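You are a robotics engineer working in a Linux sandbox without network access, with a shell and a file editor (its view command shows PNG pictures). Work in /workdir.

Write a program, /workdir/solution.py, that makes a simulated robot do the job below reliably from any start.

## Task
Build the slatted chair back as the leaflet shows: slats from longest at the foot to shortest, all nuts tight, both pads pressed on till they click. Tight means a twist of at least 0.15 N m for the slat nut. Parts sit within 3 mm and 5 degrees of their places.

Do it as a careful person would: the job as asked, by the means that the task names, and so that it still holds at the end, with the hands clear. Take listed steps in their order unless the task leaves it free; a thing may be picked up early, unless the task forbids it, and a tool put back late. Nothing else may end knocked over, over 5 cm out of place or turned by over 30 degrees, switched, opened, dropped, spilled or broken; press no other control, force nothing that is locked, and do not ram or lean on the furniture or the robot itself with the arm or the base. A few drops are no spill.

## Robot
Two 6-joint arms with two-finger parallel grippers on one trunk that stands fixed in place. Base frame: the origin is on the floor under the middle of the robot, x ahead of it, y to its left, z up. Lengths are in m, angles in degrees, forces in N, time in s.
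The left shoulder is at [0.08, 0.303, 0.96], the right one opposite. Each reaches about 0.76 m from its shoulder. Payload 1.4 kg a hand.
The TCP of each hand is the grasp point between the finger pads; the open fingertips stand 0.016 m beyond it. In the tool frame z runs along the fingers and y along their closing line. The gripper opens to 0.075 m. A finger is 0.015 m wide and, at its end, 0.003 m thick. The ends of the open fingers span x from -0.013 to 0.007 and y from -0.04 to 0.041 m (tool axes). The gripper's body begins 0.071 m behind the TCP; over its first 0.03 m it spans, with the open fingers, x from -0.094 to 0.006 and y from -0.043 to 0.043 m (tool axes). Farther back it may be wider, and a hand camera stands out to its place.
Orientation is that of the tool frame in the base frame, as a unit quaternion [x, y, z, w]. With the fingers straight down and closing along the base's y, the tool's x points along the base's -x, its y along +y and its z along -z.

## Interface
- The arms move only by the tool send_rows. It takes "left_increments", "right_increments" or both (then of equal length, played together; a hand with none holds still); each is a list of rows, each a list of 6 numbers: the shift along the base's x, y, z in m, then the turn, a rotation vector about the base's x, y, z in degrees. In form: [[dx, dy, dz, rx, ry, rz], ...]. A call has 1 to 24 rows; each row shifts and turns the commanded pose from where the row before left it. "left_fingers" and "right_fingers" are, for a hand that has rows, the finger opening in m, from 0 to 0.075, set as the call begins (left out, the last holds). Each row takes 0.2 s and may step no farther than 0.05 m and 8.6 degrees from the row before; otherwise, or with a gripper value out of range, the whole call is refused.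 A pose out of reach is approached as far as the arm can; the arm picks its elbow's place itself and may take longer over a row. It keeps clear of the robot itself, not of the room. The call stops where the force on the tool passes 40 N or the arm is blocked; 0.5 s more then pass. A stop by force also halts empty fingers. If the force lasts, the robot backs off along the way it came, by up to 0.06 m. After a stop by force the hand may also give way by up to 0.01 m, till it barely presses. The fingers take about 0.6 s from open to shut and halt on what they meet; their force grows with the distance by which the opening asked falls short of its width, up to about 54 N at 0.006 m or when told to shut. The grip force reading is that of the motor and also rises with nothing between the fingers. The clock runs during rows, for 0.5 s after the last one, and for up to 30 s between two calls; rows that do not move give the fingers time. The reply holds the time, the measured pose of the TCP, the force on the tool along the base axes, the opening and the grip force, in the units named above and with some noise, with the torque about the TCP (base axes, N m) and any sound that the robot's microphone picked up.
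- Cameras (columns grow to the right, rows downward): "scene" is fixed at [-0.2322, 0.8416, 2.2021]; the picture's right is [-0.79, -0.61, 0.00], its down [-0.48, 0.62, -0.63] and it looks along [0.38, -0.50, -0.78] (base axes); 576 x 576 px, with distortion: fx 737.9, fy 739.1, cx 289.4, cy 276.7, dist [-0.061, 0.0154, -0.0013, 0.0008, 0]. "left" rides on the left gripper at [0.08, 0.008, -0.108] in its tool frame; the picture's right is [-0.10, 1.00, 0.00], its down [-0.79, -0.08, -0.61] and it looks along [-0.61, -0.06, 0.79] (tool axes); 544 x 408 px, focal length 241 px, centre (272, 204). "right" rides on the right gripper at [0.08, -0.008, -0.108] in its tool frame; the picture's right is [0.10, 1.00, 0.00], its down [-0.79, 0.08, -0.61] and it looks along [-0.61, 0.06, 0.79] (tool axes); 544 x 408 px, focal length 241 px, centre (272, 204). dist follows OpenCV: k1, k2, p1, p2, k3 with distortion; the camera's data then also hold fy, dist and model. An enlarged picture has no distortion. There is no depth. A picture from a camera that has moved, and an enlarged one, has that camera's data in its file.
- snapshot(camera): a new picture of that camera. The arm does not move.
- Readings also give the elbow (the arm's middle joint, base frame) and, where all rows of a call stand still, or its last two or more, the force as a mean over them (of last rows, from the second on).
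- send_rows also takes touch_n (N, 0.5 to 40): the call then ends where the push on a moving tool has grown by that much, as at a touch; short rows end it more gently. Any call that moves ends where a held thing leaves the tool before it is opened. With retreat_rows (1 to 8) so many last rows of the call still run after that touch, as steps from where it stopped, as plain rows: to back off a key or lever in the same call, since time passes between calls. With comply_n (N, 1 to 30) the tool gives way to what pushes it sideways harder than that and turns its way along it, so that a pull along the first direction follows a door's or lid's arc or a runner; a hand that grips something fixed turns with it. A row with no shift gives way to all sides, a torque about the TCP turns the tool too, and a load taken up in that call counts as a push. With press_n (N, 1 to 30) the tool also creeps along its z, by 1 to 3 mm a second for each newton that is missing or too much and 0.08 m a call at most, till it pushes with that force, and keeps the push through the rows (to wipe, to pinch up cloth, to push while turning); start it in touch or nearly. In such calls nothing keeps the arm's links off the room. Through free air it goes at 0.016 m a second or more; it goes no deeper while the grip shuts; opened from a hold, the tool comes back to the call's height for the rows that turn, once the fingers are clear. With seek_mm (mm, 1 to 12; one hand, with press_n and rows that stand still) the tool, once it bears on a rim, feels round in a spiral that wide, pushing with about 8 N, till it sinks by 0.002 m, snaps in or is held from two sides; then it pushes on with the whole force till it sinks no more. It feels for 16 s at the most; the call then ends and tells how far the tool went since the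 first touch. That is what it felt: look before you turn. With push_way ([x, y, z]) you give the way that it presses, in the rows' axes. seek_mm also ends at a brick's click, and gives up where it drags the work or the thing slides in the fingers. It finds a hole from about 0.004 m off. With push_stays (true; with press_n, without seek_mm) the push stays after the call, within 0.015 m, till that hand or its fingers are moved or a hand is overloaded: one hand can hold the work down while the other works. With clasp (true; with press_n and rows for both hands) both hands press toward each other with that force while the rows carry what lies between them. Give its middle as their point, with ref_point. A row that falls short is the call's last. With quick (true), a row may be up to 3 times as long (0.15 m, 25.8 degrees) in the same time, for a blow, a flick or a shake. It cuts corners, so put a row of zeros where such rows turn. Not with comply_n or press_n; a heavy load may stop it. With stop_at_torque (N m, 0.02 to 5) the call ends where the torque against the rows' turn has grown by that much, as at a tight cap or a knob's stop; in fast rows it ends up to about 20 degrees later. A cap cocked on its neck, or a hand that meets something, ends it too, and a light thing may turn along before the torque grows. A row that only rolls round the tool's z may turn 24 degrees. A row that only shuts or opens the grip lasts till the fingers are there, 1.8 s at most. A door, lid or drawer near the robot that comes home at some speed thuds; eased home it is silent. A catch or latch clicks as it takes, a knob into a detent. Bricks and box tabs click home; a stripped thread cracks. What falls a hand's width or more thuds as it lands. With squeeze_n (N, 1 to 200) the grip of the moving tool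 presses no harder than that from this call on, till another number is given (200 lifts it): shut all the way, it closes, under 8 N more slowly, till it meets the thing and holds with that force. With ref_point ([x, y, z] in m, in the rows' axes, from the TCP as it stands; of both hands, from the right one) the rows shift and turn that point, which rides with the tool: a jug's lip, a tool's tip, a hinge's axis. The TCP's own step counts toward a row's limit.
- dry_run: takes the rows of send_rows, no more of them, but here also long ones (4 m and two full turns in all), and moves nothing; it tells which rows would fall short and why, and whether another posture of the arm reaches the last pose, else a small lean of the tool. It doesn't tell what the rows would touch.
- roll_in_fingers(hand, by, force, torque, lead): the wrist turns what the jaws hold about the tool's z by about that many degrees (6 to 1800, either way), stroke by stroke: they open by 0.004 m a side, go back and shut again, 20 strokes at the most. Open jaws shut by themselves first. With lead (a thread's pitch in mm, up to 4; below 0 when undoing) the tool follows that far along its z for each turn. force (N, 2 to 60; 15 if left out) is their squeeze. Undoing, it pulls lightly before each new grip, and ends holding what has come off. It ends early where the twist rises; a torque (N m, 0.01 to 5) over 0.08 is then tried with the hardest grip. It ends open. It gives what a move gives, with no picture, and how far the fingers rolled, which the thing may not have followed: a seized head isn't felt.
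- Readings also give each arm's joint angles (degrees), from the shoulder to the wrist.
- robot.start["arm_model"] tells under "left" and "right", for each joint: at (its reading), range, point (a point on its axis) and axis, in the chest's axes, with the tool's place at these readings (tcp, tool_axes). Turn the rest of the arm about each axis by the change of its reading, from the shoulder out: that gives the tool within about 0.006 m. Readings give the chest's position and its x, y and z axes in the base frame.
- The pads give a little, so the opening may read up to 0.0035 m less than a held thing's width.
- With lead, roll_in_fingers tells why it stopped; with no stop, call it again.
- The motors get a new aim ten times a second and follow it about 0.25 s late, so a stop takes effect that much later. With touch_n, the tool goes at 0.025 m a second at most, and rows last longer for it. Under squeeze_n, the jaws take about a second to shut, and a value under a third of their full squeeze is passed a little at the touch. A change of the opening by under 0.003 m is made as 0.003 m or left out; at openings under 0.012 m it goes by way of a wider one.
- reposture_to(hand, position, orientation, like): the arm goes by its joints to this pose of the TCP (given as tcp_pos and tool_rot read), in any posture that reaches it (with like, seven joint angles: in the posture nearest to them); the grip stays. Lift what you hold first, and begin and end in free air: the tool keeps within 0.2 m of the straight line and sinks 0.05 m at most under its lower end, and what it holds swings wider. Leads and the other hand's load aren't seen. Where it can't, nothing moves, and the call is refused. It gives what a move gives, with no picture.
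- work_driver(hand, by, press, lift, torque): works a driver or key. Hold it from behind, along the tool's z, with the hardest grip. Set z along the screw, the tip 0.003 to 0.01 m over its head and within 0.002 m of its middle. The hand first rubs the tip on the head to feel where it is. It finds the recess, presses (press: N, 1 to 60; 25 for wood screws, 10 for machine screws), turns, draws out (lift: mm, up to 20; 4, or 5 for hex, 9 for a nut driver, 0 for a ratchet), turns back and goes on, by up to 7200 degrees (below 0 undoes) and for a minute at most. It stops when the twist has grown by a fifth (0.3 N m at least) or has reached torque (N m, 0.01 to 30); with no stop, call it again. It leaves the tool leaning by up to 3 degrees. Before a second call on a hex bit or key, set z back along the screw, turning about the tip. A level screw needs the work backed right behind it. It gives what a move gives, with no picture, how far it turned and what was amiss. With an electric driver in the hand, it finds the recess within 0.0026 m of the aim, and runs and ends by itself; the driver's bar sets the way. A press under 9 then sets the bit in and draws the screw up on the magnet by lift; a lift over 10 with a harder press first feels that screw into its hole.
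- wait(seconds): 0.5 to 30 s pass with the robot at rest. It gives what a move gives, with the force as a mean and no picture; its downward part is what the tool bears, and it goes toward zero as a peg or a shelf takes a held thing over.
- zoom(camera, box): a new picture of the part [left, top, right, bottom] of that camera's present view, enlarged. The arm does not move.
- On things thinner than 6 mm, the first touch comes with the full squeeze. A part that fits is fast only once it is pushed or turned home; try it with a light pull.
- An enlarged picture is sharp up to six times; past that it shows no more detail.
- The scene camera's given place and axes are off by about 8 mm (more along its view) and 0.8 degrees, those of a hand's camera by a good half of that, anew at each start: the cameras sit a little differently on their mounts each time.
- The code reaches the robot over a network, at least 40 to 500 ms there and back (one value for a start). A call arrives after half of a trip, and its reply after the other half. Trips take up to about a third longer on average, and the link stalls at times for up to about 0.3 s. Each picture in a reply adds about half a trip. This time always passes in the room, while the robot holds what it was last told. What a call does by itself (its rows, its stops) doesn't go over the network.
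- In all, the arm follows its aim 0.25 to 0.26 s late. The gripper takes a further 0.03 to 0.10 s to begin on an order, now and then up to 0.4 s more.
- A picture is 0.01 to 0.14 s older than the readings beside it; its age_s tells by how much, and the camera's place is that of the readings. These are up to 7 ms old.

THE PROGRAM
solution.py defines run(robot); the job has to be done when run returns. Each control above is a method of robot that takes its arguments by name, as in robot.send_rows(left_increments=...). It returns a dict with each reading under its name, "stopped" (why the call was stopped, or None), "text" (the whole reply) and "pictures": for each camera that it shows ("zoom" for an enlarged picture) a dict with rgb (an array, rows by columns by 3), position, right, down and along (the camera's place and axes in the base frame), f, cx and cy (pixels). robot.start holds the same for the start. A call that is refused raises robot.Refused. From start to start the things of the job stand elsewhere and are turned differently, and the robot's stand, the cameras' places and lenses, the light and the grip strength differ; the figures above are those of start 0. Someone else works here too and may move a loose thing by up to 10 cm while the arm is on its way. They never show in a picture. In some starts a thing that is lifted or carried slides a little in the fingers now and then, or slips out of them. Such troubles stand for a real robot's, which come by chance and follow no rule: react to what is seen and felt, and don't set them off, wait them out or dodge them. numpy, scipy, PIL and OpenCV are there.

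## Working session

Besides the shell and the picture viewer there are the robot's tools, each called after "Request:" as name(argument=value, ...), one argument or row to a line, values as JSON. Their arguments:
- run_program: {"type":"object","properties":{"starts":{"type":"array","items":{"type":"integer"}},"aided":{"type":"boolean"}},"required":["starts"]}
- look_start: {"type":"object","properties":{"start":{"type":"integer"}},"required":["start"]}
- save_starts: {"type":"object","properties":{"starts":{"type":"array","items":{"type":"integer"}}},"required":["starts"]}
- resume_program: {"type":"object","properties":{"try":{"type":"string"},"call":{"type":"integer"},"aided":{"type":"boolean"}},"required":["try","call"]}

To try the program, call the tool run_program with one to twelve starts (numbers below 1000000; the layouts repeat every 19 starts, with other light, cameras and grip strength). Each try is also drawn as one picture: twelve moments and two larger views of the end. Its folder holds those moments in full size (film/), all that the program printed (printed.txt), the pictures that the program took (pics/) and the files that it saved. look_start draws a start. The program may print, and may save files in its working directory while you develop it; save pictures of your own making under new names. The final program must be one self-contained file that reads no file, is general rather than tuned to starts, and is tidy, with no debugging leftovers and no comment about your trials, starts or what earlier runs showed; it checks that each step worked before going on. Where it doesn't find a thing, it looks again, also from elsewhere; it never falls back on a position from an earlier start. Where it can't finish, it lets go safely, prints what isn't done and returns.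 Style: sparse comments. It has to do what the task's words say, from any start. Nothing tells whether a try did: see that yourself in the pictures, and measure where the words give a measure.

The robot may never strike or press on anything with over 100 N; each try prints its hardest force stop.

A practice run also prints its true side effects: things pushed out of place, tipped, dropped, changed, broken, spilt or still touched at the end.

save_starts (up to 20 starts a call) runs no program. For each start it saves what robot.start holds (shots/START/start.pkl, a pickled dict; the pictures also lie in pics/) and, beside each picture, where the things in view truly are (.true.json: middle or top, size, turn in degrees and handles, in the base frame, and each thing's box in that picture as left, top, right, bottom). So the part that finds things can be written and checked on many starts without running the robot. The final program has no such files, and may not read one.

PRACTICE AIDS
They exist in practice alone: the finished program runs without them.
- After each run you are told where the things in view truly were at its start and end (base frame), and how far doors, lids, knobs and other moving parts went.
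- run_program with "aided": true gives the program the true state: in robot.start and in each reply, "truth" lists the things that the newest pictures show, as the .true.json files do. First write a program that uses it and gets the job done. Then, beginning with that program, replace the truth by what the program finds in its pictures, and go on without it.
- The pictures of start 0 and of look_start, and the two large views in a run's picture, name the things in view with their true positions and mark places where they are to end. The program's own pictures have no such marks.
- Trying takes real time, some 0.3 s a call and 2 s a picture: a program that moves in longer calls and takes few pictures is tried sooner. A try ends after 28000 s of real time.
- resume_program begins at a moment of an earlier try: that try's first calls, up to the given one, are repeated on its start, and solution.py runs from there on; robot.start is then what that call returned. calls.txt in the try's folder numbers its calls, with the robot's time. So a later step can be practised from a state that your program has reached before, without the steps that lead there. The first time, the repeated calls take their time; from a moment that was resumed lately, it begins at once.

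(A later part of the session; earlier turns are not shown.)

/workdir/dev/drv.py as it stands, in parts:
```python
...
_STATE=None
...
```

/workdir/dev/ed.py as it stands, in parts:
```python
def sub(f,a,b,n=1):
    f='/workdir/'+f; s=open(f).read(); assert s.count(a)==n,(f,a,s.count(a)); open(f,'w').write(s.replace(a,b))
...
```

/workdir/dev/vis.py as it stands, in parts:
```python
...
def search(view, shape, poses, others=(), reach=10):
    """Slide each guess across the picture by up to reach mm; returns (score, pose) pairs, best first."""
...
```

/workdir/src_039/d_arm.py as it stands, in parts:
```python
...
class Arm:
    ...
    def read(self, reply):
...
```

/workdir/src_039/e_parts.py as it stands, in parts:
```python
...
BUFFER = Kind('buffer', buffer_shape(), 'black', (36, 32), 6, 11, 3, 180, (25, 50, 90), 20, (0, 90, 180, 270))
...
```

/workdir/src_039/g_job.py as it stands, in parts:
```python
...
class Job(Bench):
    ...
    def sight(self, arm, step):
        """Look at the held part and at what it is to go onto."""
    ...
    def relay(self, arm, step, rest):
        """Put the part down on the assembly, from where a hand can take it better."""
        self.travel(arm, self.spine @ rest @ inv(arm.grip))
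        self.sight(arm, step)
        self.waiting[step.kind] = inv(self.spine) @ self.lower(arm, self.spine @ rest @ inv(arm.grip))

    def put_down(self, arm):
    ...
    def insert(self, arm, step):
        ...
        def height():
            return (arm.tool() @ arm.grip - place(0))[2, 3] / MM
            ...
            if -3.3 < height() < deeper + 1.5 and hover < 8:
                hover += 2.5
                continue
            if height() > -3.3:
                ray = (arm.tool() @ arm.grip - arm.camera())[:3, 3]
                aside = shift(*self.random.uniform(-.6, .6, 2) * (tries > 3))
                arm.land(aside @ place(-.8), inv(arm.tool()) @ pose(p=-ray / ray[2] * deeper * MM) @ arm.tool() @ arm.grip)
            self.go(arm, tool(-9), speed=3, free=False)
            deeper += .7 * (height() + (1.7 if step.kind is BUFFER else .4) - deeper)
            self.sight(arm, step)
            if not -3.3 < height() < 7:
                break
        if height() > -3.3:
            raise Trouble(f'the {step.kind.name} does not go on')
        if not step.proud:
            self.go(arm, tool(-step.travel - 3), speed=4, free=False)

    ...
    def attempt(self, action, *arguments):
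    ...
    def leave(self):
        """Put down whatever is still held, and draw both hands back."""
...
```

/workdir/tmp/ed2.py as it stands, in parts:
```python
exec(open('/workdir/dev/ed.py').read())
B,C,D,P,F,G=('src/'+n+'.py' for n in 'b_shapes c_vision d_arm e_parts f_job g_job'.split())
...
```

View /workdir/tmp/a.png

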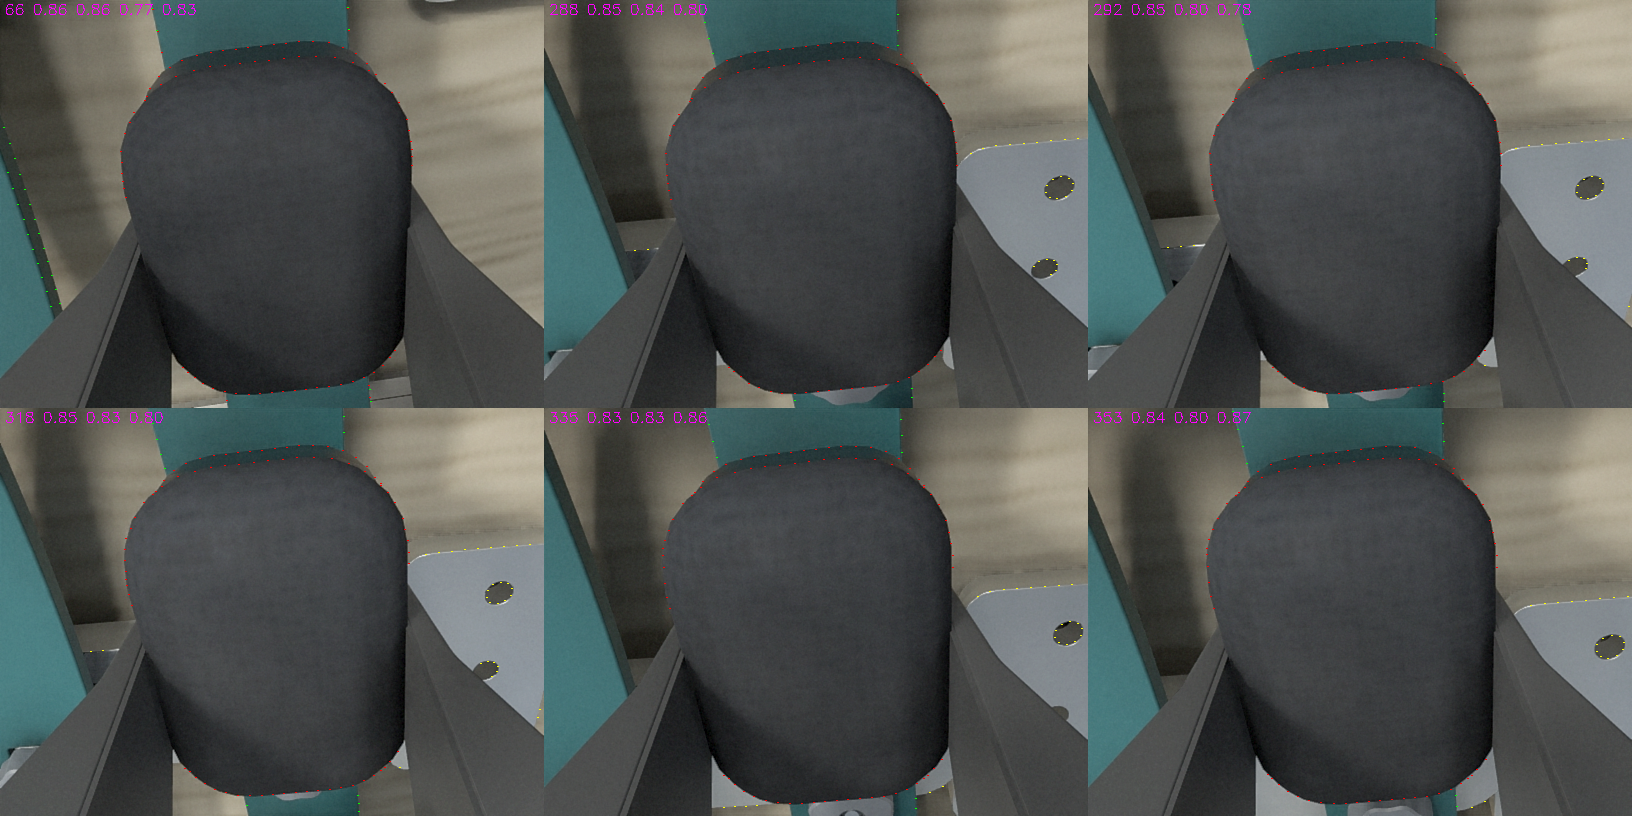

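```bash
cd /workdir && cat > dev/dp.py <<'E'
import re,glob,sys,numpy as np,collections
out=collections.defaultdict(list); tries=collections.defaultdict(list)
for f in sorted(glob.glob('/workdir/runs/%03d_*/trace.txt'%int(sys.argv[1]))):
    L=[l for l in open(f) if not re.search('grip change|spine change|land from',l)]
    step=None; n=0; ins=False
    for a,b,c in zip(L,L[1:],L[2:]):
        if '=====' in a: step=a.split('=====')[1].strip(); k=step.split()[-1] if 'slat' in step else step.split()[0]
        if ' insert ' in a and 'TROUBLE' not in a: tries[k].append(0); ins=True
        if ' sits ' in a: ins=False
        if ins and 'landed' in a and 'pushed' in b and 'sight' in c:
            v=lambda s:[float(x) for x in re.search(r'\[(.*?)\]',s).group(1).split()]
            tries[k][-1]+=1
            if v(c)[2]>-3.3: out[k].append((v(b)[2]-9,v(c)[2]))
for k,v in out.items():
    v=np.array(v); print(k,len(v),'before',v[:,0].mean().round(2),v[:,0].std().round(2),'after',v[:,1].mean().round(2),v[:,1].std().round(2),'diff sd',(v[:,1]-v[:,0]).std().round(2))
for k,v in tries.items(): print(k,sorted(collections.Counter(v).items()))
E
python3 dev/dp.py 35; python3 dev/dp.py 33; cat dev/drv.py | head -120
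```

```text
buffer 40 before -1.4 0.58 after -1.29 0.68 diff sd 0.32
slat 3 before 0.33 0.27 after 0.4 0.73 diff sd 0.66
nut 22 before 0.47 3.73 after 0.49 3.6 diff sd 0.84
pad 40 before 1.37 1.42 after 3.36 1.8 diff sd 1.15
buffer [(0, 2), (1, 31), (2, 11), (3, 4), (5, 1), (8, 1), (10, 1)]
slat [(1, 44), (2, 1), (3, 1)]
nut [(0, 2), (1, 36), (2, 6), (3, 3), (7, 1)]
pad [(0, 1), (1, 5), (2, 5), (3, 1), (4, 1), (5, 2), (6, 1), (7, 1), (9, 1)]
buffer 20 before -1.79 0.86 after -1.41 0.66 diff sd 0.45
nut 18 before -0.37 0.72 after 0.17 0.77 diff sd 0.58
slat 32 before 0.17 2.68 after 0.9 3.14 diff sd 1.09
pad 13 before 5.1 5.22 after 7.38 4.51 diff sd 1.09
buffer [(1, 32), (2, 13), (3, 2), (4, 1)]
slat [(1, 46), (2, 1), (7, 1), (8, 3)]
nut [(1, 30), (2, 12), (3, 1), (5, 1)]
pad [(0, 8), (1, 19), (2, 6)]
import functools as _ft, traceback as _tb
np.set_printoptions(precision=2,suppress=True,linewidth=200)
_UN=np.repeat([MM,DEG],3)
_STATE=None
def _plain(x):
    if isinstance(x,np.ndarray): return ('np',x.tolist())
    if isinstance(x,Kind): return ('kind',x.name)
    if isinstance(x,Step): return ('step',x.name)
    if isinstance(x,dict): return ('dict',[(_plain(k),_plain(v)) for k,v in x.items()])
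    if isinstance(x,(list,set)): return (type(x).__name__,[_plain(v) for v in x])
    if isinstance(x,np.generic): return x.item()
    return x
def _back(x,job):
    if not isinstance(x,tuple): return x
    t,v=x
    if t=='np': return np.array(v)
    if t=='kind': return next(k for k in [BUFFER,NUT,PAD,SPINE,*SLATS] if k.name==v)
    if t=='step': return next(s for s in job.steps if s.name==v)
    if t=='dict': return {_back(a,job):_back(b,job) for a,b in v}
    return (list if t=='list' else set)(_back(a,job) for a in v)
def _checkpoint(job,name):
    r=job.link.robot
    st=dict(name=name,n=r.n+(_STATE['n'] if _STATE else 0),model=job._model,job={k:_plain(v) for k,v in vars(job).items() if k not in('link','arms','left','right','steps','_model','random')},
        arms=[{k:_plain(v) for k,v in vars(a).items() if k not in('link','chain')} for a in job.arms])
    open('checkpoints.txt','a').write(repr(st)+'\n')
def _make(robot):
    if _STATE: robot.start={**robot.start,**_STATE['model']}
    job=Job(robot); job._model={k:robot.start[k] for k in('arm_model','chest position')}
    if _STATE:
        for k,v in _STATE['job'].items(): setattr(job,k.replace('dropped','last_seen'),_back(v,job))
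        for a,d in zip(job.arms,_STATE['arms']):
            for k,v in d.items(): setattr(a,k,_back(v,job))
        job.waiting=job.waiting if isinstance(job.waiting,dict) else {}; job.done=set(job.done)
        for a in job.arms: a.first_grip=a.grip if a.first_grip is None else a.first_grip
    _G['job']=job
    return job
_G={}
def _log(*a):
    r=_G['job'].link
    open('trace.txt','a').write(f"{r.robot.n:4d} {r.reply.get('time',0):6.1f} "+' '.join(str(x) for x in a)+'\n')
def _wrap(cls,name,after=None,before=None):
    fn=getattr(cls,name)
    @_ft.wraps(fn)
    def w(self,*a,**k):
        if before: before(self,*a,**k)
        try: out=fn(self,*a,**k)
        except Trouble as t:
            if not getattr(t,'told',0): _log('TROUBLE in',name,':',t); t.told=1
            raise
        if after: after(self,out,*a,**k)
        return out
    setattr(cls,name,w)
def _p(T): return f"{T[:3,3]/MM} yaw {heading(T):.1f} slope {slope(T):.1f}"
def _true(j,step,word):
    T=j.link.reply.get('truth',[]); p=j.seat(step)[:2,3]+[.02,0]
    return [(t['centre'][2],t['yaw']) for t in T if (word in t['name'] and norm(t['centre'][:2]-p)<.035) or 'spine' in t['name']]
def _hooks():
    def b(j,step): _log('=====',step.name); _checkpoint(j,step.name)
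    _wrap(Job,'mount',before=b)
    _wrap(Job,'pull_spine',before=lambda j:_checkpoint(j,'pull'),after=lambda j,o:_log('pulled',_p(j.spine)))
    _wrap(Job,'calibrate',after=lambda j,o:_log('calibrated',_p(j.spine),[gap(a.eye,a.mount)/_UN for a in j.arms]))
    _wrap(Job,'plan',after=lambda j,o,step,T,v:_log('plan',_p(T),'cost %.1f'%o[0],o[1] and (o[1].name,'tool yaw %.0f tilt %.0f lean %.0f'%(heading(o[2]@turn(y=180)),-np.arcsin(o[2][2,0])/DEG,np.arcsin(o[2][2,1])/DEG))))
    _wrap(Job,'grasp',after=lambda j,o,arm,kind,tool,w:_log('grasp',arm.name,'miss',gap(arm.tool(),tool)/_UN,'width',arm.width))
    def g0(j,arm,views): _G['g']=arm.grip
    _wrap(Job,'see_grip',before=g0,after=lambda j,o,arm,views:_log('grip change',gap(arm.grip,_G['g'])/_UN,'score %.2f'%_G['best']))
    def s0(j,*a,**k): _G['s']=j.spine
    _wrap(Job,'see_spine',before=s0,after=lambda j,o,*a,**k:_log('spine change',gap(j.spine,_G['s'])/_UN,'score %.2f n %d'%(_G['fit'].score,_G['fit'].count)))
    def l0(a,T,g,*r): _G.update(T=T,lg=g,n0=a.link.robot.n); _log('land from',gap(a.tool()@g,T)/_UN)
    _wrap(Arm,'land',before=l0,after=lambda a,o,T,g,*r:_log('landed   ',gap(a.tool()@g,T)/_UN,'pulses',a.link.robot.n-_G['n0']-1,a.force))
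    def sg(j,o,arm,step): _log('sight: part at',gap(arm.tool()@arm.grip,shift(z=step.travel)@j.seat(step))[:5]/_UN[:5])
    _wrap(Job,'sight',after=sg)
    def go(j,o,arm,*poses,**k):
        if k.get('free') is False and not k.get('quick'): _log('pushed: miss',gap(arm.tool(),poses[-1])/_UN,'force',arm.force)
    _wrap(Job,'go',after=go)
    _wrap(Job,'relay',before=lambda j,arm,step,rest:_log('relay',arm.name,_p(rest)))
    _wrap(Job,'put_down',before=lambda j,arm:_log('put down',arm.name,'slope %.0f'%slope(righted(arm.grip)@arm.grip)),after=lambda j,o,arm:_log('   at',j.last_seen/MM))
    _wrap(Job,'insert',before=lambda j,arm,step:(_log('insert',arm.name),_checkpoint(j,'insert '+step.name)))
    _wrap(Job,'sits',after=lambda j,o,step,*a:_log('sits',o,gap(j.spine@j.fitted[step],j.seat(step))/_UN))
    _wrap(Job,'look_over',after=lambda j,o,arm,pts,*a,**k:_log('look',arm.name,pts.mean(0)[:2]/MM,'from',_p(arm.tool()@turn(y=180))))
    def tw0(j,arm,*a): _G.update(start=arm.tool(),tq=[])
    def tw(j,o,arm,step,sweep,care): _log('twist',arm.name,'by %.0f/%.0f'%((heading(_G['start']@inv(arm.tool()))+20)%360-20,o[0]),'w %.1f'%arm.width,'from',((_G['start']-j.at_nut(step,0))[:3,3]/MM).round(1),'T',' '.join(str(round(t*100)) for t in _G['tq']),arm.force.round(),_true(j,step,'nut'))
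    _wrap(Job,'twist',before=tw0,after=tw)
    _wrap(Arm,'send',after=lambda a,o,*r,**k:_G.setdefault('tq',[]).append(a.torque))
    _wrap(Job,'tighten',before=lambda j,step:_checkpoint(j,'tighten '+step.name)); _wrap(Job,'click',before=lambda j,step:_checkpoint(j,'click '+step.name))
    _wrap(Arm,'press',after=lambda a,o,n,**k:_log('pressed',a.name,a.force,'clicks',a.link.clicks,'deep %.0f'%((a.tool()-a.tool(a.aim))[2,3]/MM)))
    _wrap(Job,'recover',before=lambda j:(_log('recover'),_checkpoint(j,'recover')))
    def ask(l,r,name,**k):
        t=[x[:110] for x in r['text'].split('\n') if x.startswith(('heard','stopped')) or 'out of reach' in x]
        if t: _log('   !',t)
    _wrap(Link,'ask',after=ask)
    for n in('pick','fetch','search_spine'): _wrap(Job,n)
    global fit,recognise
    f0,r0=fit,recognise
    def fit(*a,**k):
        f=_G['fit']=f0(*a,**k)
        _G['best']=max(f.score,_G.get('best',0) if _G.get('views') is a[0] and _G.get('shape') is a[1] else 0); _G['views'],_G['shape']=a[:2]
        return f
    def recognise(views,kind,T,*a,**k):
        f=r0(views,kind,T,*a,**k)
        _log('recognise',kind.name,f'{f.score:.2f} n {f.count} {_p(f.T)} moved {gap(f.T,T)/_UN}' if f else f"none at {_p(T)} best {_G['best']:.2f}")
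        return f
_hooks()
def _guard(fn):
    def run(robot):
        job=_make(robot if hasattr(type(robot),'reply') else Rec(robot))
        try: fn(job)
        except Exception as e:
            _log(_tb.format_exc()); print('FAILED',repr(e))
    return run
```

```bash
cd /workdir && ls runs | tail -32 | tr '\n' ' '; cat dev/e19.py; cat dev/build.py; cat dev/rec.py; python3 - <<'E'
exec(open('/workdir/dev/ed.py').read())
sub('src/g_job.py','''            deeper += .7 * (height() + (1.7 if step.kind is BUFFER else .4) - deeper)
            self.sight(arm, step)
''','''            self.sight(arm, step)
            deeper += .7 * (height() + (1.6 if step.kind is BUFFER else .2) - deeper)
''')
E
dev/tr.sh 36_3 | grep -v "pushed\|landed" | head -30;  dev/tr.sh 39_0 | grep "twist\|TROUBLE\|=====" | head -30; df -h /workdir | tail -1; du -sh runs
```

```text
032_start15 032_start18 032_start2 033_start10 033_start11 033_start13 033_start15 033_start16 033_start17 033_start18 033_start2 033_start3 033_start4 033_start5 033_start9 034_start18 035_start0 035_start1 035_start12 035_start14 035_start16 035_start2 035_start24 035_start3 035_start37 035_start6 035_start7 035_start8 036_start3 037_start12 038_start7 039_start0 @_guard
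def run(job):
    if job.origin is None: job.attempt(job.calibrate)
    if not _STATE or _STATE['name']=='pull': job.attempt(job.pull_spine)
    for step in job.steps:
        if step not in job.done: job.attempt(job.mount,step)
    for arm in job.arms: job.park(arm)
"""build.py main.py [run checkpoint-name] -> solution.py"""
import sys,glob
src=''.join(open(f).read() for f in sorted(glob.glob('/workdir/src/*.py')))+open('/workdir/dev/rec.py').read()+open('/workdir/dev/drv.py').read()
if len(sys.argv)>2:
    a,b=sys.argv[2].split('_'); d=glob.glob(f'/workdir/runs/{int(a):03d}_*start{b}')[0]
    st=[s for l in open(d+'/checkpoints.txt') for s in [eval(l,{'inf':1e999})] if s['name']==sys.argv[3]][int(sys.argv[4]) if len(sys.argv)>4 else 0]
    src+=f'_STATE={st!r}\n'; print('resume',d.split('/')[-1],'call',st['n'])
src+=open(sys.argv[1]).read()
compile(src,'solution.py','exec'); open('/workdir/solution.py','w').write(src)
import pickle as _pickle
class Rec:
    """development recorder: logs every call"""
    def __init__(s, robot):
        s._r=robot; s.start=robot.start; s.Refused=robot.Refused; s.n=0; s.last=robot.start
        s._f=open('log.pkl','wb'); s._dump('start',{},robot.start)
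    def _dump(s,name,k,r):
        r={**r,'pictures':{c:{a:b for a,b in p.items() if a!='rgb'} for c,p in (r.get('pictures') or {}).items()}}
        _pickle.dump((name,k,r),s._f); s._f.flush()
    def __getattr__(s,name):
        fn=getattr(s._r,name)
        def call(**k):
            r=fn(**k); s.n+=1; s.last=r; s._dump(name,k,r)
            return r
        return call
   0  728.5 ===== medium slat
   2  731.7 look left [462.76 311.36] from [299.37 306.71 963.96] yaw -0.1 slope 21.2
   4  738.5 look left [398.79 384.95] from [ 287.46  348.26 1007.11] yaw 89.5 slope 7.3
   5  738.5 recognise medium slat 0.70 n 434 [472.81 282.97 756.92] yaw 2.2 slope 21.2 moved [ 3.81  6.08 -3.53 21.22  0.96  1.19]
   5  738.5 plan [472.81 282.97 756.92] yaw 2.2 slope 21.2 cost 9.0 ('left', 'tool yaw -0 tilt 14 lean 18')
   8  747.0 recognise medium slat 0.74 n 345 [472.78 281.38 756.48] yaw 2.2 slope 21.2 moved [-0.03 -1.59 -0.45  0.    0.13  0.06]
   8  747.0 plan [472.78 281.38 756.48] yaw 2.2 slope 21.2 cost 9.2 ('left', 'tool yaw -0 tilt 14 lean 18')
  21  766.9 TROUBLE in grasp : the fingers do not get down beside the medium slat
  21  766.9 recover
  24  771.8 ===== medium slat
  26  775.1 look left [472.78 281.38] from [307.41 281.77 962.13] yaw -0.1 slope 20.6
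  27  775.1 recognise medium slat 0.74 n 399 [473.03 281.43 756.9 ] yaw 1.8 slope 21.2 moved [ 4.23  0.91 -3.55 21.1   1.49 -1.22]
  27  775.1 plan [473.03 281.43 756.9 ] yaw 1.8 slope 21.2 cost 16.2 ('left', 'tool yaw 0 tilt 8 lean 18')
  29  783.3 look left [473.25 277.83] from [ 433.9   294.8  1009.54] yaw -89.6 slope 7.8
  30  783.3 recognise short slat 0.78 n 441 [466.4  242.32 759.89] yaw 6.4 slope 0.6 moved [-0.16  2.28 -0.56  0.58  0.09 -1.56]
  32  790.6 look left [472.78 281.38] from [304.44 280.8  959.14] yaw -0.6 slope 19.8
  34  796.5 look left [472.11 239.87] from [466.4  244.63 960.36] yaw -89.2 slope 0.2
  35  796.5 recognise short slat 0.78 n 438 [465.25 240.71 760.52] yaw 6.0 slope 0.8 moved [-0.74 -0.56  0.06  0.72  0.34  1.01]
  35  796.5 plan [465.25 240.71 760.52] yaw 6.0 slope 0.8 cost 12.7 ('left', 'tool yaw 6 tilt 0 lean 1')
  37  803.0 look left [465.31 240.58] from [ 426.93  349.42 1009.61] yaw -91.3 slope 21.1
  41  810.0 recognise short slat 0.84 n 292 [467.15 240.72 761.31] yaw 5.9 slope 0.4 moved [ 1.9   0.02  0.8  -0.75  0.08 -0.09]
  41  810.0 plan [467.15 240.72 761.31] yaw 5.9 slope 0.4 cost 11.5 ('left', 'tool yaw 6 tilt 0 lean 0')
  44  817.6 grasp left miss [-0.46 -0.55 -0.49  0.15  0.25 -0.19] width 39.199999999999996
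  47  820.0 relay left [-161.    0.   10.] yaw 90.0 slope 0.0
  50  824.0 sight: part at [ -2.87 313.24  52.75   0.38   1.01]
  56  836.2 look left [468.79 264.95] from [304.59 269.75 960.49] yaw -0.1 slope 20.8
  58  843.1 look left [311.64 129.81] from [268.35 191.73 906.9 ] yaw -89.1 slope 19.1
  60  847.6 look left [398.79 204.95] from [ 279.38  242.9  1010.91] yaw -90.0 slope 8.2
  61  847.6 recognise medium slat 0.77 n 418 [471.29 281.14 757.12] yaw 1.4 slope 21.8 moved [-1.17  2.2   2.66 21.78  1.62 -1.6 ]
  61  847.6 plan [471.29 281.14 757.12] yaw 1.4 slope 21.8 cost 12.3 ('left', 'tool yaw -0 tilt 8 lean 18')
   0  782.5 ===== nut 1
   0  782.5 ===== extra long slat
  10  801.0 TROUBLE in mount : the extra long slat does not sit on its seat
  12  805.4 ===== nut 1
  12  805.4 ===== extra long slat
 134 1014.4 twist right by 221/224 w 23.6 from [-0.5  0.4 -2.1] T 5 1 7 5 4 7 7 4 5 6 5 3 1 3 4 4 1 5 4 5 5 3 [0. 0. 5.] [(0.764, -91.0), (0.789, 95.0
 155 1045.3 twist right by 222/224 w 24.3 from [ 0.9 -0.4  0.5] T 5 3 5 4 4 1 1 1 2 3 4 5 3 [-1.  0.  6.] [(0.764, -91.0), (0.788, -121.0)]
 175 1074.7 twist right by 222/224 w 24.9 from [-0.1  0.7 -0.2] T 4 5 4 3 2 1 1 5 3 5 0 6 6 [1. 1. 6.] [(0.764, -91.0), (0.787, 23.0)]
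 195 1104.3 twist right by 222/224 w 23.4 from [0.6 0.1 1.3] T 4 8 4 4 3 -2 5 3 2 8 6 3 1 [1. 1. 4.] [(0.764, -91.0), (0.787, -177.0)]
 217 1136.7 twist right by 222/224 w 23.4 from [ 0.4  0.6 -0.5] T 3 7 5 4 1 3 3 4 8 5 1 7 4 [-0.  1.  6.] [(0.764, -91.0), (0.786, -39.0)]
 237 1165.8 twist right by 222/224 w 24.3 from [ 0.7 -0.2  0.2] T 3 6 4 4 0 4 2 8 3 2 2 2 5 [-1.  1.  6.] [(0.764, -91.0), (0.786, 105.0)]
 257 1195.5 twist right by 222/224 w 24.9 from [ 1.  -0.3  0.1] T 6 6 6 4 6 6 3 3 2 2 4 3 3 [0. 1. 5.] [(0.764, -91.0), (0.785, -110.0)]
 278 1226.3 twist right by 222/224 w 24.7 from [0.9 0.  0.5] T 5 4 7 -1 1 6 3 8 4 2 3 6 4 [0. 0. 6.] [(0.764, -91.0), (0.785, 34.0)]
 299 1257.5 twist right by 223/224 w 23.6 from [ 0.2 -0.1  0.4] T 3 4 2 4 -1 3 3 4 6 5 3 4 1 [-0. -0.  6.] [(0.764, -91.0), (0.784, -177.0)]
 321 1290.8 twist right by 222/224 w 23.4 from [-0.   0.5  0.3] T 2 5 -1 5 7 4 7 4 5 4 5 18 29 29 [1. 1. 6.] [(0.764, -91.0), (0.783, -39.0)]
 330 1307.9 twist right by 2/4 w 23.8 from [ 0.1 -0.3  1. ] T 31 [-1. -1. -1.] [(0.764, -91.0), (0.783, -41.0)]
 341 1325.5 twist right by 5/8 w 23.6 from [-0.3 -0.2  1.3] T 30 50 [-1. -2.  1.] [(0.764, -91.0), (0.783, -46.0)]
/dev/vda        252G  7.8G   74G  10% /
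5.8G	runs
```

```bash
cd /workdir && cat > dev/e20.py <<'E'
@_guard
def run(job):
    try:
        if job.origin is None: job.attempt(job.calibrate)
        if not _STATE or _STATE['name']=='pull': job.attempt(job.pull_spine)
        for step in job.steps:
            if step not in job.done: job.attempt(job.mount,step)
    finally:
        job.leave()
E
python3 dev/build.py dev/e20.py && rm -rf src_040 && cp -r src src_040
```

```text
(no output)
```

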